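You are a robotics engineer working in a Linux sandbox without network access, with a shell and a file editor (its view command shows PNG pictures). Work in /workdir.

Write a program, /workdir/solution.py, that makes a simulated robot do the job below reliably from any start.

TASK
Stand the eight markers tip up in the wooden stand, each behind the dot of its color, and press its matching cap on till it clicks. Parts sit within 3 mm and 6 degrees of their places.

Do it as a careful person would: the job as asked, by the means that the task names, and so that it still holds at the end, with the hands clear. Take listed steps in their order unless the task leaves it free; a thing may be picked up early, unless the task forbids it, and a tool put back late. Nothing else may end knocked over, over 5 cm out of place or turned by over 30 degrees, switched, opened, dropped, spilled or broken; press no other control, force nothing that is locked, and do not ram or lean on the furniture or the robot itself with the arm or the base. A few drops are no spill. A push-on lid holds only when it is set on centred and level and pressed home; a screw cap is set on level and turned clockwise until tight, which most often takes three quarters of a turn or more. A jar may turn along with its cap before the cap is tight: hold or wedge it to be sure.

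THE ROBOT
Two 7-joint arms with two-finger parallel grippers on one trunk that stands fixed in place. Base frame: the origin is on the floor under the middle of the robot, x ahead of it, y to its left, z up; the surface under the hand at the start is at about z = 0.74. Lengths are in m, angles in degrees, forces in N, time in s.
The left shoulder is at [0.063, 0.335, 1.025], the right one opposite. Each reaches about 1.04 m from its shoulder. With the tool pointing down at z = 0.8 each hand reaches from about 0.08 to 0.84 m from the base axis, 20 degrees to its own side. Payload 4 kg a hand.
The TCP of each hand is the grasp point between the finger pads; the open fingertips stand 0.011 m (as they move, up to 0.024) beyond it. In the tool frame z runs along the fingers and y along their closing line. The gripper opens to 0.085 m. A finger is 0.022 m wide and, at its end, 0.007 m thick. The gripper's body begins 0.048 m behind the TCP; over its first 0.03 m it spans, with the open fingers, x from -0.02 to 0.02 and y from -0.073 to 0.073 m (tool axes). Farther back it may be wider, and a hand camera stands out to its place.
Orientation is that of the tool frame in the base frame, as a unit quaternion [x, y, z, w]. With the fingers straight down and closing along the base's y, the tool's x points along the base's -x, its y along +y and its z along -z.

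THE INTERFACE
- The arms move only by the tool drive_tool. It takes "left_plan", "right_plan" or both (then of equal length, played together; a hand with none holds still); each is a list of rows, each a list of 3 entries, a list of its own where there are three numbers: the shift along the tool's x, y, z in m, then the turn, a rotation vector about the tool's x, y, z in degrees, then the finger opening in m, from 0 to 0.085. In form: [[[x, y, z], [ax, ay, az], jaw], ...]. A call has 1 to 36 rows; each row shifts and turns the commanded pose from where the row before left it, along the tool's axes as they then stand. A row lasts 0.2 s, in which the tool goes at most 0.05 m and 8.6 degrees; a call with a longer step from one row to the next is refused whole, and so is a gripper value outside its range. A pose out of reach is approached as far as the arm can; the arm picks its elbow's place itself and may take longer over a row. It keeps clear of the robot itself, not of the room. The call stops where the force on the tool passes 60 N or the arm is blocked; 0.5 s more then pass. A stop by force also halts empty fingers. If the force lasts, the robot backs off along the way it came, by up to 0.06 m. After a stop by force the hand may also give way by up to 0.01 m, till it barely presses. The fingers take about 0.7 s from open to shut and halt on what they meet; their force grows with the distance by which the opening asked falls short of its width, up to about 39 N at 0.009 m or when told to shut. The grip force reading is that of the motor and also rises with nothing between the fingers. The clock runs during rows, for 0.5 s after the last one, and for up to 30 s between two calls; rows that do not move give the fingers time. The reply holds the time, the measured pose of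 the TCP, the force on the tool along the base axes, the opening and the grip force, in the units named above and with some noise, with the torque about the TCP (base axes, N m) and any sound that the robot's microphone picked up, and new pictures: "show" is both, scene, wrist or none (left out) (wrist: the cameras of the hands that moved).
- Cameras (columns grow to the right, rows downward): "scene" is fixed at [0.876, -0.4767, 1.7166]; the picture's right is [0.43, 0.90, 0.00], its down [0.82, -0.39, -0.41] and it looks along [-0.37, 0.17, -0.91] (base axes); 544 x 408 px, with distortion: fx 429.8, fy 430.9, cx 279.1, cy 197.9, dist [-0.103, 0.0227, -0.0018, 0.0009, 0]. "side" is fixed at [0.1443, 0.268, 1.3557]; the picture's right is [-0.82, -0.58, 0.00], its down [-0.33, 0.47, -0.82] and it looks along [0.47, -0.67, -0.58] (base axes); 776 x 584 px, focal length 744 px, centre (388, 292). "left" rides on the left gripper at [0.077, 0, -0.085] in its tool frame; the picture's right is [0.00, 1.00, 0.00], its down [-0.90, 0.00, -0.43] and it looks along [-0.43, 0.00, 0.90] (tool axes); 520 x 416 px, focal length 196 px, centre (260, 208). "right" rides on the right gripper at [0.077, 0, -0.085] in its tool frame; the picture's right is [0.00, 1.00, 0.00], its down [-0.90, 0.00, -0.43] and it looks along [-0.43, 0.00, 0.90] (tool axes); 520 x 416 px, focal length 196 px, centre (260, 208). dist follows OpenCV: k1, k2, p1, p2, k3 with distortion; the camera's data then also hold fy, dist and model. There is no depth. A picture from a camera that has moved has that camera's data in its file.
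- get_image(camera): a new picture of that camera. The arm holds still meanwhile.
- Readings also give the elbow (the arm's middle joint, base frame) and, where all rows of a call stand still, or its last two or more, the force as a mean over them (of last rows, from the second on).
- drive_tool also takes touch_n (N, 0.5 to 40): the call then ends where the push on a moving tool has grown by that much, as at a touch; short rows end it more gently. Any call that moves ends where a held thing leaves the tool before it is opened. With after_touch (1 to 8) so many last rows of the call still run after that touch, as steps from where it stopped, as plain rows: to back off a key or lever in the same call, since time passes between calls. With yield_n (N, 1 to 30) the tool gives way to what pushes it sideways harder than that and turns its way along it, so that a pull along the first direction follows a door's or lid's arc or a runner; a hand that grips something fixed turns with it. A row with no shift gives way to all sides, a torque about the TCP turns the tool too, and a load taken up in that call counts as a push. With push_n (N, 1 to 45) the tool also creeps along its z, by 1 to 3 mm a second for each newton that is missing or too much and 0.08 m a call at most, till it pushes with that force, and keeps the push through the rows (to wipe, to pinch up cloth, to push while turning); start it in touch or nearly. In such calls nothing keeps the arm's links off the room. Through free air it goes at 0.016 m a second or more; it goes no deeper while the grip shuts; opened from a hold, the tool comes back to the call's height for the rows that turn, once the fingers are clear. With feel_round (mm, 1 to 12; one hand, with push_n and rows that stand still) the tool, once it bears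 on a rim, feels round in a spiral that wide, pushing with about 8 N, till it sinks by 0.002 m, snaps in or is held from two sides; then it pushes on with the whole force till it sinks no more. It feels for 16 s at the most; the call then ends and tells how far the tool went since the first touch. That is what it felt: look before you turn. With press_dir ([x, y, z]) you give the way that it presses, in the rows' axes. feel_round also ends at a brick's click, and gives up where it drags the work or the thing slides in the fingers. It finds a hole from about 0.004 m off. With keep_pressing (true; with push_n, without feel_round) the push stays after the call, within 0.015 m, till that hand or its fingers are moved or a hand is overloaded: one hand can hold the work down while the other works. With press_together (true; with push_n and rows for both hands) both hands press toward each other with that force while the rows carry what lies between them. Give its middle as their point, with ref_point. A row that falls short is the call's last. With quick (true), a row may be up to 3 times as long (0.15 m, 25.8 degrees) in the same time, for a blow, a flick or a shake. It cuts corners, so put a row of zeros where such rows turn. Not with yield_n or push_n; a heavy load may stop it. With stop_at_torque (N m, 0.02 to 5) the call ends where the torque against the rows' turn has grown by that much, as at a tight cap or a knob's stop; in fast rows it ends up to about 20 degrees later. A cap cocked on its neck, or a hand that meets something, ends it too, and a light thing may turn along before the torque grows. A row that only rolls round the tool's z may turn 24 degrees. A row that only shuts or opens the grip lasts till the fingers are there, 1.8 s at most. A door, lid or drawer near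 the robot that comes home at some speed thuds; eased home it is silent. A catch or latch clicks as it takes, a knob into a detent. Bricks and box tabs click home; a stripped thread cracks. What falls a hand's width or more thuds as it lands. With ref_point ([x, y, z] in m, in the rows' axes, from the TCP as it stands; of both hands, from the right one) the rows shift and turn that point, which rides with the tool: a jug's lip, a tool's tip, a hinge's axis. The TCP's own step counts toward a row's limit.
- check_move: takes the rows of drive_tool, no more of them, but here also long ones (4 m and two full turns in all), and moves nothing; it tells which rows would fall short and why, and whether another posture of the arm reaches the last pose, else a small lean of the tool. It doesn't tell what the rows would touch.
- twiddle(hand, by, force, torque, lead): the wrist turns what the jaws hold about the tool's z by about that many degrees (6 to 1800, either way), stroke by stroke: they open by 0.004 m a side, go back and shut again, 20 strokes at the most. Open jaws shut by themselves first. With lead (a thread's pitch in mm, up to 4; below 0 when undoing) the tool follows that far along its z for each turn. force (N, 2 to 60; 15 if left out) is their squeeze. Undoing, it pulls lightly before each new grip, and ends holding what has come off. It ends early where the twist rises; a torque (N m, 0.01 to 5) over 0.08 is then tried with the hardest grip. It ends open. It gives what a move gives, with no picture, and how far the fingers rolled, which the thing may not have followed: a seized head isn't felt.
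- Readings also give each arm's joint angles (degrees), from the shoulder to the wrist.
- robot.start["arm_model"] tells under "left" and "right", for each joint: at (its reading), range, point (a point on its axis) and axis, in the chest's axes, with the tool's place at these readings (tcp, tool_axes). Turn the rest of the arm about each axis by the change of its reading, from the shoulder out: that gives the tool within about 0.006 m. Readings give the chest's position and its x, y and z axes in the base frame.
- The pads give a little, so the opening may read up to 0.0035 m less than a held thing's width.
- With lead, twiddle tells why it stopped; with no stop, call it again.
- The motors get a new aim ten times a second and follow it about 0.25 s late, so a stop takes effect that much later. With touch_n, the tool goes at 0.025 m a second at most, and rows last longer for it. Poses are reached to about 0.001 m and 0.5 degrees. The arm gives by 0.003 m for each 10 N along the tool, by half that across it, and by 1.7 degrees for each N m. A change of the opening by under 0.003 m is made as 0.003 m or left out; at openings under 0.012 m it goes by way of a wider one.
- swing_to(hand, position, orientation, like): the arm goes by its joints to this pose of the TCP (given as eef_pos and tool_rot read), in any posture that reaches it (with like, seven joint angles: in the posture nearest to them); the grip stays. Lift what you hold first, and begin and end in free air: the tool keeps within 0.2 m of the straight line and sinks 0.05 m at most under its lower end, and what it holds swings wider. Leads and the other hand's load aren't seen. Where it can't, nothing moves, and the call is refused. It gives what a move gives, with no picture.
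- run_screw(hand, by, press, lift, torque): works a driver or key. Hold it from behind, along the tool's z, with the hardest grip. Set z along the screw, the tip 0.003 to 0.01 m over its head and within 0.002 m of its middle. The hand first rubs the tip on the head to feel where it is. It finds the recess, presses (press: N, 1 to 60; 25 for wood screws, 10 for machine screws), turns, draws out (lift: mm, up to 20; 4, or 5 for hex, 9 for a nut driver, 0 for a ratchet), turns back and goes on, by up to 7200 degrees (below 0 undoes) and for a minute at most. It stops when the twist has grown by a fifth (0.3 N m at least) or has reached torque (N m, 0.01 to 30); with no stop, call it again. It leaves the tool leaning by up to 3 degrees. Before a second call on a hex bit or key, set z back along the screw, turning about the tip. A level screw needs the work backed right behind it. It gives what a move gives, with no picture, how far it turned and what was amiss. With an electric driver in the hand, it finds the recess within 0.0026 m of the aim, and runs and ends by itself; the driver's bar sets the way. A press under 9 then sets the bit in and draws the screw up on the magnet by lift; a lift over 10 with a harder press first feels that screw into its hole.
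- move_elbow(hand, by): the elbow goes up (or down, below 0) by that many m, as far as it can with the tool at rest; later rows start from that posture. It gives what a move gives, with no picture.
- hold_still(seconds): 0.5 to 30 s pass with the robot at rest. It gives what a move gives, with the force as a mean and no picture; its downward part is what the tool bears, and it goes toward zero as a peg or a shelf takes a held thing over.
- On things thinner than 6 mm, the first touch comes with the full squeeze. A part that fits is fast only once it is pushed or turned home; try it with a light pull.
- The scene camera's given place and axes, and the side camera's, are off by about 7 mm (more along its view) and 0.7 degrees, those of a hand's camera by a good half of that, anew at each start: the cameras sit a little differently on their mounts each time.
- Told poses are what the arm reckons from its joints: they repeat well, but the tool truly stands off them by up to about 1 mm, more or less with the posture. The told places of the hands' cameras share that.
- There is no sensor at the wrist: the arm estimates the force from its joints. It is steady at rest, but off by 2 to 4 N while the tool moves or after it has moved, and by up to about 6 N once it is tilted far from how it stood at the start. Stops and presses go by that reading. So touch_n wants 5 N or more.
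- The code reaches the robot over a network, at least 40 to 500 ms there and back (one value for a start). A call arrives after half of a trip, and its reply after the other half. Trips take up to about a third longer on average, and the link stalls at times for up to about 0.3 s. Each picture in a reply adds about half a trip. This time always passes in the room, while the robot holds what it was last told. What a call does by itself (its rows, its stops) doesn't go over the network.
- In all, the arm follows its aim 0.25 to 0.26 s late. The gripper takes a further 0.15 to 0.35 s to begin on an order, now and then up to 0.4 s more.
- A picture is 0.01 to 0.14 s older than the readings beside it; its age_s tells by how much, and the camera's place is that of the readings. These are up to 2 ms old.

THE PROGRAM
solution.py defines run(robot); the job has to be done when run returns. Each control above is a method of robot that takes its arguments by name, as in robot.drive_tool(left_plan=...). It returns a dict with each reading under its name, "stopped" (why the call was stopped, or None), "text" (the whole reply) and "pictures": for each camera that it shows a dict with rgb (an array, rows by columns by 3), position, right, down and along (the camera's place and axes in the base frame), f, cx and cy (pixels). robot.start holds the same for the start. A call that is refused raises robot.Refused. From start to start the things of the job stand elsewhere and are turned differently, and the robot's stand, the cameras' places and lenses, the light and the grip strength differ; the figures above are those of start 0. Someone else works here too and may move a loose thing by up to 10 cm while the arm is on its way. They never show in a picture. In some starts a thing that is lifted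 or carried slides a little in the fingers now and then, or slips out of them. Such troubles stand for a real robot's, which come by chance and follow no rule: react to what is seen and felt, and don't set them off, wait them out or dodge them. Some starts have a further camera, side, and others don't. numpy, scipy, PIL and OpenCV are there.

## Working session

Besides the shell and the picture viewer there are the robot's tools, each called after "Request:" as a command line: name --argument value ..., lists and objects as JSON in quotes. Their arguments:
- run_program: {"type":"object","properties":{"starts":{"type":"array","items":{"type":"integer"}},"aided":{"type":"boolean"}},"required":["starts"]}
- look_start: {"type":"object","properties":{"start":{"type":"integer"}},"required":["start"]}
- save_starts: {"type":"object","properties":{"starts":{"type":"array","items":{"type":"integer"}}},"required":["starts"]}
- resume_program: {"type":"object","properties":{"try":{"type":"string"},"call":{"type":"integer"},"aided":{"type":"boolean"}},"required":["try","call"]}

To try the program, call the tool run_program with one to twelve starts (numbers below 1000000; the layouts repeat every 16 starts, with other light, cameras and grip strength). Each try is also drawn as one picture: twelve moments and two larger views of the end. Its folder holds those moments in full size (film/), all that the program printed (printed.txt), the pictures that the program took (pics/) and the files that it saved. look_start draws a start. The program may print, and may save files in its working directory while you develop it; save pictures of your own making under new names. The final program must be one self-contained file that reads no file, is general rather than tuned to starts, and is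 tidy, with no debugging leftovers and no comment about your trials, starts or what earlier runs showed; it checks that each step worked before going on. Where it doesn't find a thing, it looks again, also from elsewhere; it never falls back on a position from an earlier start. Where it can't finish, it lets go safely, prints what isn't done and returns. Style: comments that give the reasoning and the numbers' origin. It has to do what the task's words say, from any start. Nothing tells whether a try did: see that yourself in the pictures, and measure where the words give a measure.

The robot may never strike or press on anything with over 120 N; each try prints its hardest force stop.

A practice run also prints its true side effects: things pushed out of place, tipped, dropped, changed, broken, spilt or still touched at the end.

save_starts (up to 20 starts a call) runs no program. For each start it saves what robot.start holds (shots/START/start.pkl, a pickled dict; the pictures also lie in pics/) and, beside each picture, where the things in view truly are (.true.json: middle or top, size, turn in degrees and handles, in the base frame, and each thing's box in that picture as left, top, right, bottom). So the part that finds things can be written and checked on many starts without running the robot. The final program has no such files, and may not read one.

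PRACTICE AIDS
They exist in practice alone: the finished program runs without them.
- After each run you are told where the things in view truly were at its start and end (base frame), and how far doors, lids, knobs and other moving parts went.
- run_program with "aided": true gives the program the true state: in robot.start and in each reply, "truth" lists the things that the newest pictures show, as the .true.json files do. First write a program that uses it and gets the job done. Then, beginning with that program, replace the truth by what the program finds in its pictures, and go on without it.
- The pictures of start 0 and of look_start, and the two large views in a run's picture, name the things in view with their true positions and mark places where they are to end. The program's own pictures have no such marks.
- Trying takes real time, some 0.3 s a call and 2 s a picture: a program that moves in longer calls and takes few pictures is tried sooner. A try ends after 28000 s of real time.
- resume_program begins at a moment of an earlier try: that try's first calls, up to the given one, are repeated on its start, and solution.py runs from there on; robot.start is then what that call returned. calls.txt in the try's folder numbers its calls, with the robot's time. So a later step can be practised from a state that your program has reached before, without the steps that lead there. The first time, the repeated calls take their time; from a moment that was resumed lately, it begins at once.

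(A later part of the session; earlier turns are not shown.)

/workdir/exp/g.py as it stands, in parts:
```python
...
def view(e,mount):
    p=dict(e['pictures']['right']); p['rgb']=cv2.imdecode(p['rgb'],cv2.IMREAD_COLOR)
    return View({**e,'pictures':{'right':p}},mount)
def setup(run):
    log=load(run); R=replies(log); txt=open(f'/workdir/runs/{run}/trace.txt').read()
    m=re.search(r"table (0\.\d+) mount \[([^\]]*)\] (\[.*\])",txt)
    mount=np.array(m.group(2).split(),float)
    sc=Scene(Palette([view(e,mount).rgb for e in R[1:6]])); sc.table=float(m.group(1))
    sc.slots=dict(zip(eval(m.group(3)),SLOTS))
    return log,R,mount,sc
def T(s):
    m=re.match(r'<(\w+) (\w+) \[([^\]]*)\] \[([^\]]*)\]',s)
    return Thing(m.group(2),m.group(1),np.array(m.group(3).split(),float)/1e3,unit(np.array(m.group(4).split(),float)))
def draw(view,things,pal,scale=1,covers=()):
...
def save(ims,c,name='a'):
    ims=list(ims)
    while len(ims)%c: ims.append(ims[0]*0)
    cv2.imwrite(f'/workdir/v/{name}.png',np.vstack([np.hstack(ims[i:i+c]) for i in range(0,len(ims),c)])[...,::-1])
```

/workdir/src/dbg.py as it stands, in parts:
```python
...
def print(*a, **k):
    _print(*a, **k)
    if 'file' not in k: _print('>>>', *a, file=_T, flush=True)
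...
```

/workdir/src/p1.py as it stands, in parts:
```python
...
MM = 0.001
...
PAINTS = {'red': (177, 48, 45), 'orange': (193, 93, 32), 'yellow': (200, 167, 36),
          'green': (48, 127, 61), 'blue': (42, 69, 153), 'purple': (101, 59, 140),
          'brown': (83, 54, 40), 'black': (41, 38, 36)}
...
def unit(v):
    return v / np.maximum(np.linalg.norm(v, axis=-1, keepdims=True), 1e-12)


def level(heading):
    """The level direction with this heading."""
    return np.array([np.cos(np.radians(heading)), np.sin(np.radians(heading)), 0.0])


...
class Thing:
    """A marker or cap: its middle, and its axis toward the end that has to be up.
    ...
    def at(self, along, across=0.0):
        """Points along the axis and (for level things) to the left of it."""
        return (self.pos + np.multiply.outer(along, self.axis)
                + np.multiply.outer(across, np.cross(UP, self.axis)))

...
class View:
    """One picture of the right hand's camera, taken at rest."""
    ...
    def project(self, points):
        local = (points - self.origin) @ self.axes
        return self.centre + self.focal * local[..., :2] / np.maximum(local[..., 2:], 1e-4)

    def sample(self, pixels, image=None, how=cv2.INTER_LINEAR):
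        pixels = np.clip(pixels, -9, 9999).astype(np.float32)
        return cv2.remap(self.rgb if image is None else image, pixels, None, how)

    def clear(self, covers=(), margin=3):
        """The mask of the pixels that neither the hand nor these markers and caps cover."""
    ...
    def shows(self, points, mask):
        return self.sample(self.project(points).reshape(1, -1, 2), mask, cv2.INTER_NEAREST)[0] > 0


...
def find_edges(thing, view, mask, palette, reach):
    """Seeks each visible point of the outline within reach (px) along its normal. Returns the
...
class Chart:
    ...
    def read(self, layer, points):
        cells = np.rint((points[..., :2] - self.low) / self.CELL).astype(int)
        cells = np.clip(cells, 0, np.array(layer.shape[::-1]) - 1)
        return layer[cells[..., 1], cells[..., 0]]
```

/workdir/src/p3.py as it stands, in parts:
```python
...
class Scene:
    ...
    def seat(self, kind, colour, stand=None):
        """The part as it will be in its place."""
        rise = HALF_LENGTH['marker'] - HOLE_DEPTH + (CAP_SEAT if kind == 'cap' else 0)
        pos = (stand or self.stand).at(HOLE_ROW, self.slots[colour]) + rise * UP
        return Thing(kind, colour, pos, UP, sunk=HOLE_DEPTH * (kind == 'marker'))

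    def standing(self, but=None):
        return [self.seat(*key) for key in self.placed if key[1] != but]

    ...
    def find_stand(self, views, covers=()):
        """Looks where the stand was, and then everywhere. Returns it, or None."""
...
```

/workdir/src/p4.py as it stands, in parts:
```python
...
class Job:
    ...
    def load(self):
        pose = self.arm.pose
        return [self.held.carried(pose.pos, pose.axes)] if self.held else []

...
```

Request:
run_program --starts '[1,2,3,4,5,6,7,8]' --aided true

```text
start 1: the program ran to its end; ended at 1344 s after 654 calls; force stops 0; side effects: none; picture: runs/011_start1/film.png
truly, at the start (base frame, m): marker stand middle [0.594, -0.367, 0.756], turned -92.0 degrees; red marker middle [0.593, -0.108, 0.76], turned -90.0 degrees; orange marker middle [0.593, -0.611, 0.76], turned -90.0 degrees; yellow marker middle [0.593, -0.014, 0.76], turned -90.0 degrees; green marker middle [0.593, -0.155, 0.76], turned -90.0 degrees; blue marker middle [0.593, -0.658, 0.76], turned -90.0 degrees; purple marker middle [0.593, -0.061, 0.76], turned -90.0 degrees; brown marker middle [0.593, -0.705, 0.76], turned -90.0 degrees; black marker middle [0.593, -0.564, 0.76], turned -90.0 degrees; red marker cap middle [0.674, -0.442, 0.759], turned -98.0 degrees; orange marker cap middle [0.717, -0.269, 0.749], turned -144.0 degrees; yellow marker cap middle [0.72, -0.365, 0.759], turned -81.0 degrees; green marker cap middle [0.712, -0.465, 0.759], turned -81.0 degrees; blue marker cap middle [0.726, -0.172, 0.759], turned -72.0 degrees; purple marker cap middle [0.66, -0.513, 0.759], turned -83.0 degrees; brown marker cap middle [0.726, -0.318, 0.759], turned -113.0 degrees
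truly, at the end (base frame, m): marker stand middle [0.593, -0.368, 0.756], turned -92.0 degrees; red marker middle [0.606, -0.242, 0.807], turned -70.0 degrees; orange marker middle [0.604, -0.278, 0.807], turned -40.0 degrees; yellow marker middle [0.603, -0.315, 0.807], turned -21.0 degrees; green marker middle [0.602, -0.35, 0.807], turned -36.0 degrees; blue marker middle [0.6, -0.387, 0.807], turned -37.0 degrees; purple marker middle [0.599, -0.422, 0.807], turned -41.0 degrees; brown marker middle [0.598, -0.458, 0.807], turned -156.0 degrees; black marker middle [0.597, -0.494, 0.807], turned 162.0 degrees; red marker cap middle [0.606, -0.242, 0.86], turned -168.0 degrees; orange marker cap middle [0.604, -0.278, 0.86], turned -129.0 degrees; yellow marker cap middle [0.603, -0.315, 0.86], turned -101.0 degrees; green marker cap middle [0.602, -0.35, 0.86], turned -96.0 degrees; blue marker cap middle [0.6, -0.387, 0.86], turned -87.0 degrees; purple marker cap middle [0.599, -0.422, 0.86], turned -143.0 degrees; brown marker cap middle [0.598, -0.458, 0.86], turned -113.0 degrees
orange marker: the orange marker slipped out
brown marker: it is not as it was
brown marker: the brown marker slipped out
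black marker: the black marker slipped out
black marker: the hand touched something
All eight markers stand, with their caps on.
calls [654, 141] real 1093 cpu 40

start 2: the program ran to its end; ended at 1160 s after 636 calls; force stops 0; side effects: none; picture: runs/011_start2/film.png
truly, at the start (base frame, m): marker stand middle [0.574, -0.372, 0.756], turned -95.0 degrees; red marker middle [0.593, -0.108, 0.76], turned -90.0 degrees; orange marker middle [0.593, -0.611, 0.76], turned -90.0 degrees; yellow marker middle [0.593, -0.014, 0.76], turned -90.0 degrees; green marker middle [0.593, -0.155, 0.76], turned -90.0 degrees; blue marker middle [0.593, -0.658, 0.76], turned -90.0 degrees; purple marker middle [0.593, -0.061, 0.76], turned -90.0 degrees; brown marker middle [0.593, -0.705, 0.76], turned -90.0 degrees; black marker middle [0.593, -0.564, 0.76], turned -90.0 degrees; red marker cap middle [0.676, -0.43, 0.759], turned -93.0 degrees; orange marker cap middle [0.659, -0.232, 0.749], turned -33.0 degrees; yellow marker cap middle [0.655, -0.338, 0.759], turned -98.0 degrees; green marker cap middle [0.671, -0.524, 0.759], turned -84.0 degrees; blue marker cap middle [0.655, -0.187, 0.759], turned -92.0 degrees; purple marker cap middle [0.652, -0.474, 0.749], turned -116.0 degrees; brown marker cap middle [0.651, -0.283, 0.759], turned -91.0 degrees
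truly, at the end (base frame, m): marker stand middle [0.573, -0.372, 0.756], turned -95.0 degrees; red marker middle [0.592, -0.248, 0.807], turned -46.0 degrees; orange marker middle [0.589, -0.284, 0.807], turned -40.0 degrees; yellow marker middle [0.586, -0.32, 0.807], turned -21.0 degrees; green marker middle [0.583, -0.355, 0.807], turned -33.0 degrees; blue marker middle [0.58, -0.392, 0.807], turned -55.0 degrees; purple marker middle [0.576, -0.427, 0.807], turned -77.0 degrees; brown marker middle [0.574, -0.463, 0.807], turned -67.0 degrees; black marker middle [0.57, -0.499, 0.807], turned -32.0 degrees; red marker cap middle [0.592, -0.248, 0.86], turned -93.0 degrees; orange marker cap middle [0.589, -0.284, 0.86], turned -118.0 degrees; yellow marker cap middle [0.586, -0.32, 0.86], turned -172.0 degrees; green marker cap middle [0.583, -0.355, 0.86], turned -84.0 degrees; blue marker cap middle [0.58, -0.392, 0.86], turned -107.0 degrees; purple marker cap middle [0.576, -0.427, 0.86], turned -74.0 degrees; brown marker cap middle [0.574, -0.463, 0.86], turned 179.0 degrees
green marker: the stand has moved
green marker: the stand has moved
purple marker: the stand has moved
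All eight markers stand, with their caps on.
calls [636, 121] real 972 cpu 31

start 3: the program ran to its end; ended at 1097 s after 687 calls; force stops 0; side effects: none; picture: runs/011_start3/film.png
truly, at the start (base frame, m): marker stand middle [0.526, -0.399, 0.756], turned -101.0 degrees; red marker middle [0.593, -0.158, 0.76], turned -90.0 degrees; orange marker middle [0.593, -0.661, 0.76], turned -90.0 degrees; yellow marker middle [0.593, -0.064, 0.76], turned -90.0 degrees; green marker middle [0.593, -0.205, 0.76], turned -90.0 degrees; blue marker middle [0.593, -0.708, 0.76], turned -90.0 degrees; purple marker middle [0.593, -0.111, 0.76], turned -90.0 degrees; brown marker middle [0.593, -0.755, 0.76], turned -90.0 degrees; black marker middle [0.593, -0.614, 0.76], turned -90.0 degrees; red marker cap middle [0.639, -0.485, 0.759], turned -84.0 degrees; orange marker cap middle [0.626, -0.261, 0.759], turned -111.0 degrees; yellow marker cap middle [0.681, -0.395, 0.759], turned -74.0 degrees; green marker cap middle [0.73, -0.48, 0.749], turned 23.0 degrees; blue marker cap middle [0.621, -0.317, 0.749], turned -7.0 degrees; purple marker cap middle [0.637, -0.577, 0.759], turned -66.0 degrees; brown marker cap middle [0.731, -0.399, 0.749], turned 136.0 degrees
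truly, at the end (base frame, m): marker stand middle [0.525, -0.4, 0.756], turned -101.0 degrees; red marker middle [0.556, -0.278, 0.807], turned -17.0 degrees; orange marker middle [0.55, -0.313, 0.807], turned -47.0 degrees; yellow marker middle [0.543, -0.348, 0.807], turned -61.0 degrees; green marker middle [0.536, -0.384, 0.807], turned -54.0 degrees; blue marker middle [0.53, -0.419, 0.807], turned -87.0 degrees; purple marker middle [0.523, -0.454, 0.807], turned -45.0 degrees; brown marker middle [0.516, -0.489, 0.807], turned -72.0 degrees; black marker middle [0.51, -0.525, 0.807], turned -67.0 degrees; red marker cap middle [0.556, -0.278, 0.86], turned -84.0 degrees; orange marker cap middle [0.55, -0.313, 0.86], turned -109.0 degrees; yellow marker cap middle [0.543, -0.348, 0.86], turned -45.0 degrees; green marker cap middle [0.536, -0.384, 0.86], turned -75.0 degrees; blue marker cap middle [0.53, -0.419, 0.86], turned -47.0 degrees; purple marker cap middle [0.523, -0.454, 0.86], turned -81.0 degrees; brown marker cap middle [0.516, -0.489, 0.86], turned -103.0 degrees
All eight markers stand, with their caps on.
calls [687, 126] real 950 cpu 35

start 4: the program ran to its end; ended at 1374 s after 712 calls; force stops 0; side effects: none; picture: runs/011_start4/film.png
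truly, at the start (base frame, m): marker stand middle [0.511, -0.369, 0.756], turned -77.0 degrees; red marker middle [0.593, -0.108, 0.76], turned -90.0 degrees; orange marker middle [0.593, -0.611, 0.76], turned -90.0 degrees; yellow marker middle [0.593, -0.014, 0.76], turned -90.0 degrees; green marker middle [0.593, -0.155, 0.76], turned -90.0 degrees; blue marker middle [0.593, -0.658, 0.76], turned -90.0 degrees; purple marker middle [0.593, -0.061, 0.76], turned -90.0 degrees; brown marker middle [0.593, -0.705, 0.76], turned -90.0 degrees; black marker middle [0.593, -0.564, 0.76], turned -90.0 degrees; red marker cap middle [0.625, -0.406, 0.759], turned -121.0 degrees; orange marker cap middle [0.605, -0.235, 0.749], turned -91.0 degrees; yellow marker cap middle [0.625, -0.309, 0.759], turned -80.0 degrees; green marker cap middle [0.751, -0.542, 0.749], turned -180.0 degrees; blue marker cap middle [0.696, -0.223, 0.759], turned -54.0 degrees; purple marker cap middle [0.614, -0.512, 0.759], turned -93.0 degrees; brown marker cap middle [0.649, -0.237, 0.759], turned -62.0 degrees
truly, at the end (base frame, m): marker stand middle [0.511, -0.37, 0.756], turned -77.0 degrees; red marker middle [0.491, -0.246, 0.807], turned -3.0 degrees; orange marker middle [0.498, -0.281, 0.807], turned -32.0 degrees; yellow marker middle [0.507, -0.316, 0.807], turned -16.0 degrees; green marker middle [0.514, -0.351, 0.807], turned -50.0 degrees; blue marker middle [0.522, -0.387, 0.807], turned -2.0 degrees; purple marker middle [0.53, -0.421, 0.807], turned -7.0 degrees; brown marker middle [0.538, -0.457, 0.807], turned -36.0 degrees; black marker middle [0.546, -0.492, 0.807], turned -33.0 degrees; red marker cap middle [0.491, -0.246, 0.86], turned -151.0 degrees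; orange marker cap middle [0.498, -0.281, 0.86], turned -30.0 degrees; yellow marker cap middle [0.507, -0.316, 0.86], turned -80.0 degrees; green marker cap middle [0.514, -0.351, 0.86], turned -72.0 degrees; blue marker cap middle [0.522, -0.387, 0.86], turned 6.0 degrees; purple marker cap middle [0.53, -0.421, 0.86], turned -33.0 degrees; brown marker cap middle [0.538, -0.457, 0.86], turned -62.0 degrees
black marker: it is nowhere to be seen
black marker: it is nowhere to be seen
black marker: it is nowhere to be seen
Not done: the black marker is not in its place; the black cap is not in its place
calls [712, 176] real 1098 cpu 48

start 5: the program ran to its end; ended at 1129 s after 887 calls; force stops 0; side effects: none; picture: runs/011_start5/film.png
truly, at the start (base frame, m): marker stand middle [0.617, -0.377, 0.756], turned -92.0 degrees; red marker middle [0.693, -0.108, 0.76], turned -90.0 degrees; orange marker middle [0.693, -0.611, 0.76], turned -90.0 degrees; yellow marker middle [0.693, -0.014, 0.76], turned -90.0 degrees; green marker middle [0.693, -0.155, 0.76], turned -90.0 degrees; blue marker middle [0.693, -0.658, 0.76], turned -90.0 degrees; purple marker middle [0.693, -0.061, 0.76], turned -90.0 degrees; brown marker middle [0.693, -0.705, 0.76], turned -90.0 degrees; black marker middle [0.693, -0.564, 0.76], turned -90.0 degrees; red marker cap middle [0.72, -0.311, 0.759], turned -64.0 degrees; orange marker cap middle [0.702, -0.219, 0.759], turned -108.0 degrees; yellow marker cap middle [0.741, -0.432, 0.759], turned -84.0 degrees; green marker cap middle [0.778, -0.561, 0.759], turned -91.0 degrees; blue marker cap middle [0.756, -0.224, 0.759], turned -101.0 degrees; purple marker cap middle [0.763, -0.493,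 0.749], turned -137.0 degrees; brown marker cap middle [0.719, -0.378, 0.759], turned -126.0 degrees
truly, at the end (base frame, m): marker stand middle [0.617, -0.38, 0.756], turned -92.0 degrees; red marker middle [0.631, -0.254, 0.807], turned -52.0 degrees; orange marker middle [0.629, -0.29, 0.807], turned -14.0 degrees; yellow marker middle [0.627, -0.326, 0.807], turned -61.0 degrees; green marker middle [0.626, -0.362, 0.807], turned -33.0 degrees; blue marker middle [0.624, -0.398, 0.807], turned -64.0 degrees; purple marker middle [0.623, -0.434, 0.807], turned -33.0 degrees; brown marker middle [0.685, -0.705, 0.76], turned -90.0 degrees; black marker middle [0.62, -0.506, 0.807], turned -34.0 degrees; red marker cap middle [0.631, -0.254, 0.86], turned -64.0 degrees; orange marker cap middle [0.629, -0.29, 0.86], turned -123.0 degrees; yellow marker cap middle [0.627, -0.326, 0.86], turned -84.0 degrees; green marker cap middle [0.626, -0.362, 0.86], turned -76.0 degrees; blue marker cap middle [0.624, -0.398, 0.86], turned -102.0 degrees; purple marker cap middle [0.623, -0.434, 0.86], turned -92.0 degrees; brown marker cap middle [0.719, -0.378, 0.759], turned -126.0 degrees
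brown marker: no room for the hand
brown marker: no room for the hand
brown marker: no room for the hand
brown marker: no room for the hand
brown marker: no room for the hand
brown marker: no room for the hand
brown marker: no room for the hand
brown marker: no room for the hand
brown marker: no room for the hand
black marker: the stand has moved
green cap: no room for the hand
green cap: no room for the hand
green cap: no room for the hand
green cap: no room for the hand
green cap: no room for the hand
green cap: no room for the hand
green cap: no room for the hand
green cap: no room for the hand
green cap: no room for the hand
black cap: no room for the hand
black cap: no room for the hand
black cap: no room for the hand
black cap: no room for the hand
black cap: no room for the hand
black cap: no room for the hand
black cap: no room for the hand
black cap: no room for the hand
brown marker: the arm fell short
brown marker: no room for the hand
brown marker: no room for the hand
brown marker: the arm fell short
brown marker: no room for the hand
brown marker: no room for the hand
brown marker: the arm fell short
brown marker: no room for the hand
brown marker: no room for the hand
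brown marker: no room for the hand
brown marker: no room for the hand
brown marker: no room for the hand
brown marker: no room for the hand
brown marker: no room for the hand
brown marker: no room for the hand
brown marker: no room for the hand
brown marker: no room for the hand
brown marker: no room for the hand
Not done: the brown marker is not in its place; the brown cap is not in its place
calls [887, 154] real 1001 cpu 56

start 6: the program ran to its end; ended at 1368 s after 762 calls; force stops 0; side effects: none; picture: runs/011_start6/film.png
truly, at the start (base frame, m): marker stand middle [0.576, -0.339, 0.756], turned -90.0 degrees; red marker middle [0.593, -0.108, 0.76], turned -90.0 degrees; orange marker middle [0.593, -0.611, 0.76], turned -90.0 degrees; yellow marker middle [0.593, -0.014, 0.76], turned -90.0 degrees; green marker middle [0.593, -0.155, 0.76], turned -90.0 degrees; blue marker middle [0.593, -0.658, 0.76], turned -90.0 degrees; purple marker middle [0.593, -0.061, 0.76], turned -90.0 degrees; brown marker middle [0.593, -0.705, 0.76], turned -90.0 degrees; black marker middle [0.593, -0.564, 0.76], turned -90.0 degrees; red marker cap middle [0.684, -0.434, 0.749], turned -45.0 degrees; orange marker cap middle [0.662, -0.247, 0.759], turned -101.0 degrees; yellow marker cap middle [0.711, -0.383, 0.759], turned -110.0 degrees; green marker cap middle [0.611, -0.521, 0.749], turned 174.0 degrees; blue marker cap middle [0.682, -0.158, 0.759], turned -116.0 degrees; purple marker cap middle [0.664, -0.509, 0.759], turned -121.0 degrees; brown marker cap middle [0.705, -0.34, 0.759], turned -118.0 degrees
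truly, at the end (base frame, m): marker stand middle [0.576, -0.341, 0.756], turned -90.0 degrees; red marker middle [0.583, -0.216, 0.807], turned -19.0 degrees; orange marker middle [0.584, -0.251, 0.807], turned -155.0 degrees; yellow marker middle [0.584, -0.287, 0.807], turned -25.0 degrees; green marker middle [0.584, -0.324, 0.807], turned -56.0 degrees; blue marker middle [0.584, -0.359, 0.807], turned -63.0 degrees; purple marker middle [0.584, -0.396, 0.807], turned -86.0 degrees; brown marker middle [0.584, -0.431, 0.807], turned -64.0 degrees; black marker middle [0.584, -0.467, 0.807], turned -32.0 degrees; red marker cap middle [0.583, -0.216, 0.86], turned -20.0 degrees; orange marker cap middle [0.584, -0.251, 0.86], turned -102.0 degrees; yellow marker cap middle [0.584, -0.287, 0.86], turned -125.0 degrees; green marker cap middle [0.584, -0.324, 0.86], turned -61.0 degrees; blue marker cap middle [0.584, -0.359, 0.86], turned -116.0 degrees; purple marker cap middle [0.584, -0.396, 0.86], turned -142.0 degrees; brown marker cap middle [0.584, -0.431, 0.86], turned -147.0 degrees
red cap: the red cap slipped out
green cap: the hand touched something
green cap: the hand touched something
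green cap: the hand touched something
green cap: the hand touched something
green cap: the hand touched something
orange marker: the orange marker slipped out
purple marker: the purple marker slipped out
orange cap: the stand was out of sight
brown cap: the stand was out of sight
All eight markers stand, with their caps on.
calls [762, 168] real 1111 cpu 48

start 7: the program ran to its end; ended at 1208 s after 630 calls; force stops 0; side effects: none; picture: runs/011_start7/film.png
truly, at the start (base frame, m): marker stand middle [0.555, -0.338, 0.756], turned -93.0 degrees; red marker middle [0.593, -0.108, 0.76], turned -90.0 degrees; orange marker middle [0.593, -0.611, 0.76], turned -90.0 degrees; yellow marker middle [0.593, -0.014, 0.76], turned -90.0 degrees; green marker middle [0.593, -0.155, 0.76], turned -90.0 degrees; blue marker middle [0.593, -0.658, 0.76], turned -90.0 degrees; purple marker middle [0.593, -0.061, 0.76], turned -90.0 degrees; brown marker middle [0.593, -0.705, 0.76], turned -90.0 degrees; black marker middle [0.593, -0.564, 0.76], turned -90.0 degrees; red marker cap middle [0.694, -0.424, 0.759], turned -95.0 degrees; orange marker cap middle [0.726, -0.248, 0.749], turned 80.0 degrees; yellow marker cap middle [0.63, -0.244, 0.749], turned 3.0 degrees; green marker cap middle [0.639, -0.434, 0.759], turned -105.0 degrees; blue marker cap middle [0.721, -0.165, 0.759], turned -84.0 degrees; purple marker cap middle [0.636, -0.503, 0.759], turned -83.0 degrees; brown marker cap middle [0.712, -0.343, 0.759], turned -96.0 degrees
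truly, at the end (base frame, m): marker stand middle [0.555, -0.34, 0.756], turned -93.0 degrees; red marker middle [0.569, -0.215, 0.807], turned -44.0 degrees; orange marker middle [0.567, -0.25, 0.807], turned -48.0 degrees; yellow marker middle [0.566, -0.286, 0.807], turned -33.0 degrees; green marker middle [0.564, -0.322, 0.807], turned -50.0 degrees; blue marker middle [0.562, -0.359, 0.807], turned -33.0 degrees; purple marker middle [0.561, -0.394, 0.807], turned -32.0 degrees; brown marker middle [0.558, -0.43, 0.807], turned -34.0 degrees; black marker middle [0.557, -0.466, 0.807], turned -61.0 degrees; red marker cap middle [0.569, -0.215, 0.86], turned -107.0 degrees; orange marker cap middle [0.567, -0.25, 0.86], turned -93.0 degrees; yellow marker cap middle [0.566, -0.286, 0.86], turned -103.0 degrees; green marker cap middle [0.564, -0.322, 0.86], turned -165.0 degrees; blue marker cap middle [0.562, -0.359, 0.86], turned -100.0 degrees; purple marker cap middle [0.561, -0.394, 0.86], turned -78.0 degrees; brown marker cap middle [0.558, -0.43, 0.86], turned -110.0 degrees
green cap: the stand was out of sight
All eight markers stand, with their caps on.
calls [630, 127] real 1011 cpu 34

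start 8: the program ran to its end; ended at 1374 s after 790 calls; force stops 0; side effects: none; picture: runs/011_start8/film.png
truly, at the start (base frame, m): marker stand middle [0.531, -0.352, 0.756], turned 85.0 degrees; red marker middle [0.593, -0.108, 0.76], turned -90.0 degrees; orange marker middle [0.593, -0.611, 0.76], turned -90.0 degrees; yellow marker middle [0.593, -0.014, 0.76], turned -90.0 degrees; green marker middle [0.593, -0.155, 0.76], turned -90.0 degrees; blue marker middle [0.593, -0.658, 0.76], turned -90.0 degrees; purple marker middle [0.593, -0.061, 0.76], turned -90.0 degrees; brown marker middle [0.593, -0.705, 0.76], turned -90.0 degrees; black marker middle [0.593, -0.564, 0.76], turned -90.0 degrees; red marker cap middle [0.608, -0.484, 0.759], turned -66.0 degrees; orange marker cap middle [0.614, -0.361, 0.749], turned -80.0 degrees; yellow marker cap middle [0.702, -0.345, 0.749], turned 94.0 degrees; green marker cap middle [0.683, -0.54, 0.759], turned -68.0 degrees; blue marker cap middle [0.741, -0.194, 0.759], turned -63.0 degrees; purple marker cap middle [0.688, -0.469, 0.749], turned -77.0 degrees; brown marker cap middle [0.638, -0.281, 0.759], turned -60.0 degrees
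truly, at the end (base frame, m): marker stand middle [0.531, -0.353, 0.756], turned 85.0 degrees; red marker middle [0.513, -0.478, 0.807], turned -31.0 degrees; orange marker middle [0.516, -0.442, 0.807], turned 2.0 degrees; yellow marker middle [0.519, -0.406, 0.807], turned -54.0 degrees; green marker middle [0.522, -0.37, 0.807], turned -41.0 degrees; blue marker middle [0.525, -0.334, 0.807], turned 176.0 degrees; purple marker middle [0.528, -0.298, 0.807], turned -65.0 degrees; brown marker middle [0.531, -0.262, 0.807], turned -22.0 degrees; black marker middle [0.534, -0.226, 0.807], turned -64.0 degrees; red marker cap middle [0.513, -0.478, 0.86], turned -66.0 degrees; orange marker cap middle [0.516, -0.442, 0.86], turned -75.0 degrees; yellow marker cap middle [0.519, -0.406, 0.86], turned -77.0 degrees; green marker cap middle [0.522, -0.37, 0.86], turned -82.0 degrees; blue marker cap middle [0.525, -0.334, 0.86], turned -33.0 degrees; purple marker cap middle [0.528, -0.298, 0.86], turned -33.0 degrees; brown marker cap middle [0.531, -0.262, 0.86], turned -60.0 degrees
brown marker: the stand was out of sight
brown marker: the stand was out of sight
purple marker: it is not as it was
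blue marker: the blue marker slipped out
yellow marker: the stand was out of sight
yellow marker: the yellow marker slipped out
orange marker: the orange marker slipped out
orange marker: the orange marker slipped out
All eight markers stand, with their caps on.
calls [790, 179] real 1138 cpu 61
```

```bash
cd /workdir
grep -n "black marker\|marker,black" runs/011_start4/trace.txt | cut -c1-200 | sed -n '1,22p'; echo; grep -n -m3 -B12 ">>> brown marker: no room" runs/011_start5/trace.txt | cut -c1-200 | head -40
```

```text
20:   find -> <black marker [ 592.8 -564.   760.9] [ 1.    -0.001  0.004] q0.67> err [-0.2 -0.   0.9] tilt 90 [View1,View2,View3,View4][marker,black]
348:take #368 [marker,black]
352:   find -> <black marker [ 592.6 -563.9  758.2] [ 1.    -0.001  0.016] q0.75> err [-0.4  0.1 -1.8] tilt 90 [View72][marker,black]
355:   find -> <black marker [ 592.9 -563.7  758.5] [ 1.    -0.001  0.017] q0.81> err [-0.1  0.3 -1.5] tilt 90 [View73][marker,black]
361:   grip View74 <black marker [-2.7  0.  17.1] [-1.    -0.    -0.019] q0.81> -> <black marker [-2.8  0.2 16.4] [-1.    -0.    -0.009] q0.82> err [ 0.3 -0.2 -0.3] tilt 91
365:take #388 [marker,black]
369:   find -> <black marker [ 380.6 -460.   748.1] [-0.  1.  0.] q0.74> err [-0.4 -0.   0.1] tilt 90 [View75][marker,black]
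372:set_in_place #397 [marker,black]
375:   grip View76 <black marker [-9.2  0.  17.8] [-0.711  0.    -0.704] q0.74> -> <black marker [-9.1 -0.1 17.5] [-0.689  0.    -0.725] q0.49> err [-0.2  0.4 -0.5] tilt 0
378:   grip View77 <black marker [-9.1 -0.1 17.5] [-0.689  0.    -0.725] q0.49> -> KEPT err [ 0.5 -0.5  0.2] tilt 2
383:   is_seated [marker,black] [View78] -> False <black marker [ 546.3 -491.4  807.2] [0.006 0.004 1.   ] q0.34>
404:   is_seated [marker,black] [View79,View80] -> False <black marker [ 545.8 -491.2  804.7] [-0.002 -0.002  1.   ] q0.33>
405:search #413 [marker,black]
426:   is_seated [marker,black] [View81,View82] -> False <black marker [ 545.8 -491.3  804.6] [-0.003 -0.004  1.   ] q0.27>
434:   find -> None  [View83,View84,View85,View86][marker,black]
450:   find -> None  [View88,View89,View90,View91][marker,black]
466:   find -> None  [View93,View94,View95,View96][marker,black]
476:>>> black marker: it is nowhere to be seen
598:   is_seated [marker,black] [View118,View119] -> False <black marker [ 545.8 -491.   804. ] [ 0.002 -0.003  1.   ] q0.30>
640:   is_seated [marker,black] [View125,View126] -> False <black marker [ 545.5 -491.2  803.6] [ 0.009 -0.01   1.   ] q0.33>
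706:   is_seated [marker,black] [View137,View138] -> False <black marker [ 545.6 -491.2  804.1] [ 0.002 -0.006  1.   ] q0.33>
707:search #635 [marker,black]

271-   go P([ 614.4 -447.6  849.9] [60.  43.3  0. ]) -> None J[-6, 59, 52, 87, -83, 92, -40] t522.4
272-   grip View56 <purple marker [-8.5 -0.2 16.4] [-0.686 -0.    -0.728] q0.70> -> <purple marker [-8.3 -0.4 16.5] [-0.677 -0.    -0.736] q0.63> err [ 0.5 -0.6 -0.8] tilt 2
273-   find_stand -> <wood stand [ 617.6 -378.4  771.8] [ 0.999 -0.043  0.   ] q0.91> err [ 0.6 -0.4 -0.2] tilt 0 [View56]
274-      #300 t527.7 [0.6152, -0.4469, 0.813] F [-0.5, -2.4, 3.2] w 0.0158 
275-   lower_to P([ 614.4 -447.4  811.8] [60.  42.6  0. ]) -> 0.0012 
276-   find_stand -> <wood stand [ 617.6 -378.2  771.9] [ 0.999 -0.043  0.   ] q0.90> err [ 0.6 -0.2 -0.1] tilt 0 [View57]
277-   is_seated [marker,purple] [View57] -> True <purple marker [ 623.3 -432.8  806.6] [0.014 0.007 1.   ] q0.74>
278-take #303 [marker,brown]
279-      CHECK right hand would fall short: row 20 (row 20: joint 4 at its end (1 is at the shoulder); short by 0.031 m and 7.0 degrees; another posture of the arm reaches the last pose)
280-      CHECK right hand would fall short: row 14 (row 14: joint 4 at its end (1 is at the shoulder); short by 0.016 m and 7.0 degrees; another posture of the arm reaches the last pose)
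281-      CHECK right hand would fall short: row 20 (row 20: joint 4 at its end (1 is at the shoulder); short by 0.021 m and 4.0 degrees; another posture of the arm reaches the last pose)
282-      CHECK right hand would fall short: row 14 (row 14: joint 4 at its end (1 is at the shoulder); short by 0.007 m and 3.0 degrees; another posture of the arm reaches the last pose)
283:>>> brown marker: no room for the hand
284-recover #307
285-take #308 [marker,brown]
286-      CHECK right hand would fall short: row 20 (row 20: joint 4 at its end (1 is at the shoulder); short by 0.031 m and 7.0 degrees; another posture of the arm reaches the last pose)
287-      CHECK right hand would fall short: row 14 (row 14: joint 4 at its end (1 is at the shoulder); short by 0.016 m and 7.0 degrees; another posture of the arm reaches the last pose)
288-      CHECK right hand would fall short: row 20 (row 20: joint 4 at its end (1 is at the shoulder); short by 0.021 m and 4.0 degrees; another posture of the arm reaches the last pose)
289-      CHECK right hand would fall short: row 14 (row 14: joint 4 at its end (1 is at the shoulder); short by 0.007 m and 3.0 degrees; another posture of the arm reaches the last pose)
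290:>>> brown marker: no room for the hand
291-recover #312
292-take #313 [marker,brown]
293-      CHECK right hand would fall short: row 20 (row 20: joint 4 at its end (1 is at the shoulder); short by 0.031 m and 7.0 degrees; another posture of the arm reaches the last pose)
294-      CHECK right hand would fall short: row 20 (row 20: joint 4 at its end (1 is at the shoulder); short by 0.021 m and 4.0 degrees; another posture of the arm reaches the last pose)
295-      CHECK right hand would fall short: row 14 (row 14: joint 4 at its end (1 is at the shoulder); short by 0.016 m and 7.0 degrees; another posture of the arm reaches the last pose)
296-      CHECK right hand would fall short: row 14 (row 14: joint 4 at its end (1 is at the shoulder); short by 0.007 m and 3.0 degrees; another posture of the arm reaches the last pose)
297:>>> brown marker: no room for the hand
```

```bash
cd /workdir && cat > exp/s3.py <<'E'
exec(open('/workdir/exp/g.py').read())
log,R,mount,sc=setup('011_start4')
print(sc.palette.gain, sc.palette.table)
sc.stand=Thing('stand','wood',np.array([.511,-.370,.772]),level(13))
sc.placed={('marker',c) for c in PAINTS}
ims=[]
for n in (77,78,79):
    v=view(R[n],mount); sc.stand=sc.find_stand([v]) or sc.stand
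    t=sc.seat('marker','black')
    im=draw(v,[t],sc.palette,4,sc.standing(but='black'))
    c=(v.project(t.pos)*4).astype(int); x0=np.clip(c[0]-300,0,2080-600); y0=np.clip(c[1]-400,0,1664-800)
    ims.append(im[y0:y0+800,x0:x0+600])
    P,nn,off,su=find_edges(t,v,v.clear(sc.standing(but='black')),sc.palette,2); print(np.round(su,1),np.round(off,1))
save(ims,3)
E
python3 exp/s3.py
```

```text
[0.875 1.082 1.328] [128.455 144.715 135.207]
[0.1 0.1 0.1 0.1 0.1 0.1 0.1 0.1 0.1 0.1 0.1 0.1 0.1 0.5 0.6 0.1 0.1 0.1 0.1 0.1 0.  0.  0.  0.  0.  0.1 0.  0.  0.  0.1 0.1 0.2 0.  0.3 0.9 0.  0.1 0.1 0.  0.  0.  0.  0.  0.6 0. ] [-1.6  0.3 -0.  -2.   0.6 -1.6  0.8  0.9  0.4  0.5  0.9  0.5  1.5 -1.  -0.9  1.3  1.3  1.5  1.6  1.8 -2.2 -1.9 -1.8 -2.2 -1.8  2.1 -2.2 -1.8 -1.8  2.1  2.1  2.2 -1.8 -1.2  0.7 -1.8  1.6  0.7 -2.2
 -2.2 -2.2 -1.8 -1.8 -1.7 -2.2]
[0.1 0.1 0.1 0.1 0.1 0.1 0.2 0.1 0.3 0.4 0.3 0.3 0.1 0.5 0.2 1.  0.5 0.9 0.9 0.1 0.1 0.2 0.2 0.1 0.1 0.2 0.1 0.1 0.1 0.1 0.9 0.5 0.4 0.6 0.2 0.5 0.9 0.9 0.3 0.9 0.4 0.2 0.7 0.5 0.2 0.4 0.1 0.1 0.3
 0.8 0.9 0.9 1.  0.9 0.9] [-0.6 -0.6 -1.6 -0.3 -0.2 -1.1 -0.6 -0.7 -0.4 -0.4 -0.5 -0.4 -0.4  0.2  0.1  0.1  0.1 -0.1  0.2  0.2 -1.3 -0.3 -0.3  0.1 -0.3  2.1  0.3  0.2 -0.  -0.2 -0.2 -0.6 -0.6 -1.  -1.  -1.  -0.8 -0.3  0.1
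  0.7  0.8  0.2 -1.8  0.6  0.6  0.7  0.5  0.5 -0.8 -0.5 -0.5 -0.4 -0.6 -0.7 -0.6]
[0.1 0.1 0.1 0.  0.1 0.1 0.1 0.1 0.1 0.1 0.1 0.7 0.1 0.1 0.1 0.1 0.1 0.1 0.1 0.1 0.2 0.3 0.3 0.8 0.8 0.8 1.  1.  0.3 0.2 0.1 0.2 0.1 0.1 0.1 0.1 0.2 0.1 0.1 0.6 0.1 0.1] [ 0.5 -1.6 -0.7 -2.2 -1.1 -0.5 -0.5 -0.6 -0.5 -0.7 -0.6 -0.2 -1.5 -0.1  0.  -0.1  0.  -0.1  0.2 -1.2  0.2 -0.3  0.   0.7  0.4  0.5  0.2  0.4  0.5 -0.  -0.2 -0.4 -0.3 -0.4 -1.6 -0.4 -0.3 -0.3 -0.3
  2.1 -0.2 -0. ]
```

View /workdir/v/a.png

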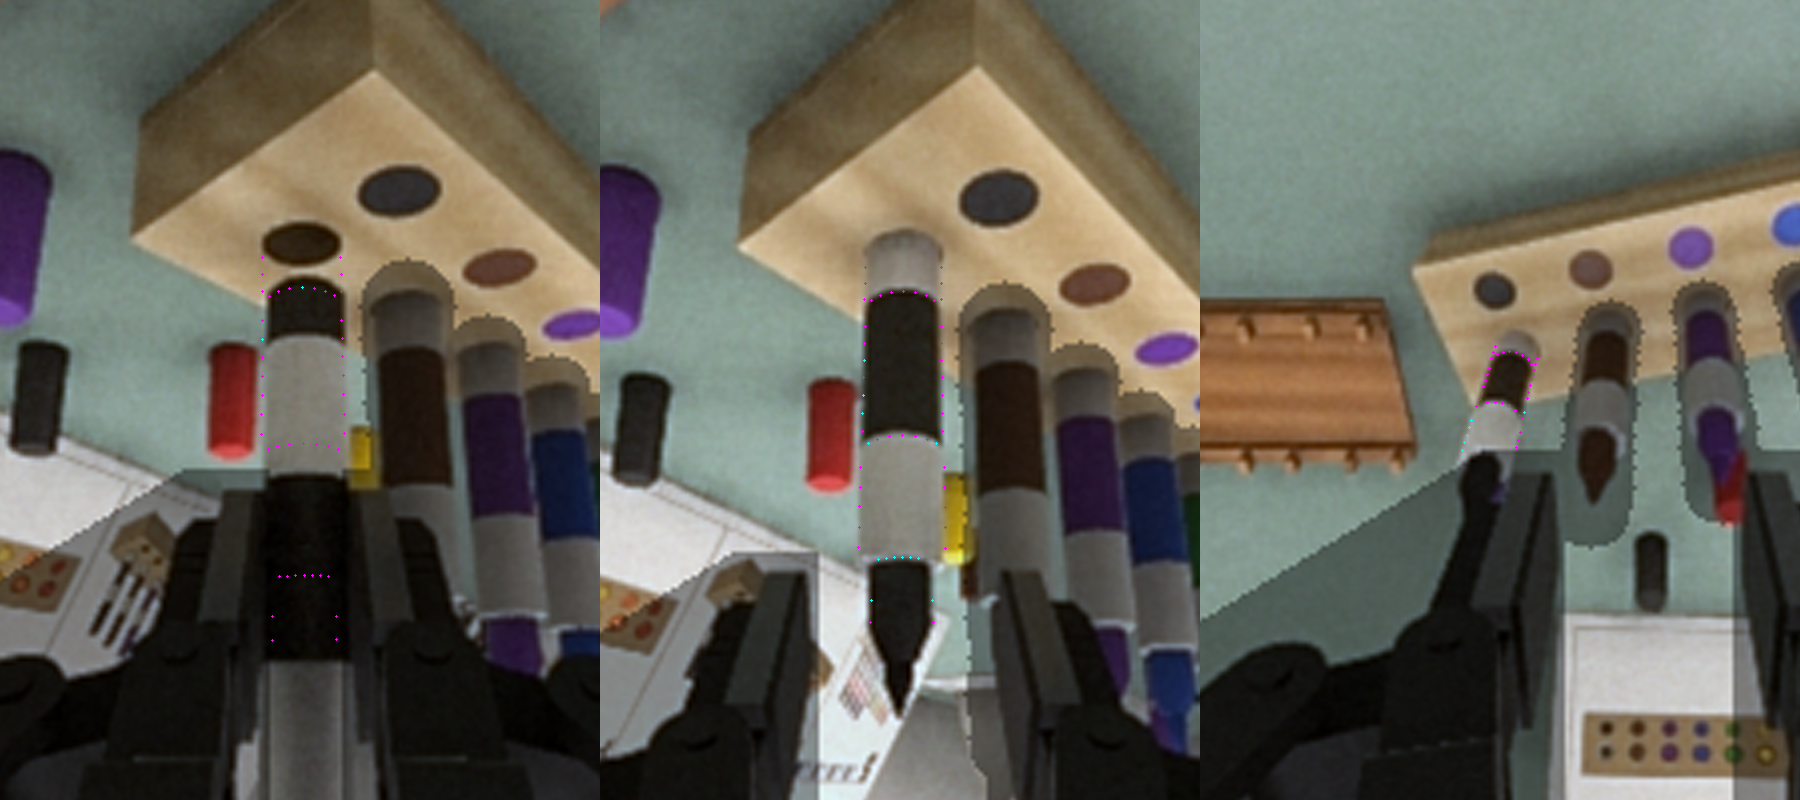

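```bash
cd /workdir && cat > exp/s4.py <<'E'
exec(open('/workdir/exp/g.py').read())
# collect (view number, Thing) from traces, sample band colours
import collections
data=collections.defaultdict(list)
for st in range(1,9):
    run=f'011_start{st}'; log,R,mount,sc=setup(run); txt=open(f'/workdir/runs/{run}/trace.txt').read().split('\n')
    items=[]
    for l in txt:
        m=re.match(r'\s+find -> (<.*?q([\d.]+)>) .*\[View(\d+)\]\[',l)
        if m: items.append((int(m.group(3)),T(m.group(1)),'top'))
        m=re.match(r'\s+is_seated .*? \[View(\d+)[\],].* -> \w+ (<.*?q([\d.]+)>)',l)
        if m and float(m.group(3))>0.3: items.append((int(m.group(1)),T(m.group(2)),'side'))
    for n,t,how in items:
        if n>=len(R): continue
        v=view(R[n],mount); mask=v.clear()
        front=unit(np.cross(t.axis,np.cross(v.origin-t.pos,t.axis))); side=np.cross(t.axis,front)
        spots=[(t.colour,s) for s in (-12,-4,4)]+[('white',s) for s in (-28,18,26)] if t.kind=='marker' else [(t.colour,s) for s in (-8,0,8)]
        if abs(unit(v.origin-t.pos)@t.axis)>0.9: continue
        for name,s in spots:
            P=t.at(s*MM)+8*MM*np.array([np.cos(a)*front+np.sin(a)*side for a in (-.6,0,.6)])
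            ok=v.shows(P,mask)
            for px in v.sample(v.project(P)[None])[0][ok]: data[st,name,'lying' if t.lying else 'up'].append(px*sc.palette.gain)
    print(st,sc.palette.gain,sc.palette.table.round())
pickle.dump(dict(data),open('/workdir/exp/cols.pkl','wb'))
for name in ('black','brown','white'):
  for how in ('lying','up'):
    print(name,how,' | '.join(f"{st}:"+','.join(f'{x:.0f}' for x in np.median(data[st,name,how],axis=0)) for st in range(1,9) if data[st,name,how]))
E
python3 exp/s4.py
```

```text
1 [1.066 1.104 1.23 ] [141. 160. 152.]
2 [0.959 1.006 1.096] [142. 160. 152.]
3 [0.882 0.921 1.008] [135. 152. 145.]
4 [0.875 1.082 1.328] [128. 145. 135.]
5 [1.016 1.05  1.156] [146. 164. 156.]
6 [1.136 1.146 1.231] [133. 154. 145.]
7 [1.074 1.131 1.259] [143. 163. 153.]
8 [1.128 1.281 1.464] [146. 166. 155.]
black lying 1:51,51,52 | 2:43,42,41 | 3:40,39,39 | 4:44,41,40 | 5:41,39,39 | 6:47,47,47 | 7:45,43,42 | 8:38,38,38
black up 1:32,31,27 | 2:30,30,26 | 3:29,30,28 | 4:41,32,20 | 5:31,32,30 | 6:30,33,30 | 7:32,33,29 | 8:36,33,26
brown lying 1:94,63,48 | 2:93,61,46 | 3:89,60,46 | 4:87,57,43 | 5:101,67,50 | 6:92,61,46 | 7:92,61,44 | 8:91,59,42
brown up 1:64,43,28 | 2:58,39,26 | 3:61,42,28 | 4:65,41,25 | 6:64,43,28 | 7:68,46,30 | 8:65,42,27
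white lying 1:209,210,215 | 2:208,208,210 | 3:209,210,215 | 4:205,205,210 | 5:221,223,228 | 6:230,232,235 | 7:215,216,218 | 8:224,225,229
white up 1:145,143,132 | 2:130,130,119 | 3:132,129,119 | 4:138,134,126 | 5:143,141,131 | 6:145,144,134 | 7:145,144,131 | 8:145,143,134
```

```bash
cd /workdir && python3 - <<'E'
import pickle,numpy as np,cv2
d=pickle.load(open('exp/cols.pkl','rb'))
# scatter: x=log(R/B) (with +25), y=log brightness
im=np.full((900,1600,3),255,np.uint8)
cols={'black':(0,0,0),'brown':(20,70,160),'white':(200,200,0)}
for (st,name,how),px in d.items():
    if name not in cols or not px: continue
    px=np.array(px); L=np.log(px+25)
    ox,oy=(st-1)%4*400,(st-1)//4*450
    for l in L:
        cv2.circle(im,(int(ox+100+(l[0]-l[2])*400),int(oy+440-(l.mean()-3.6)*200)),2 if how=='up' else 1,cols[name],-1 if how=='up' else 1)
    cv2.line(im,(ox+100,oy),(ox+100,oy+450),(0,200,0),1); cv2.putText(im,str(st),(ox+10,oy+30),0,1,(0,0,255)); cv2.rectangle(im,(ox,oy),(ox+400,oy+450),(128,128,128))
cv2.imwrite('v/a.png',im)
E
```

```text
(no output)
```

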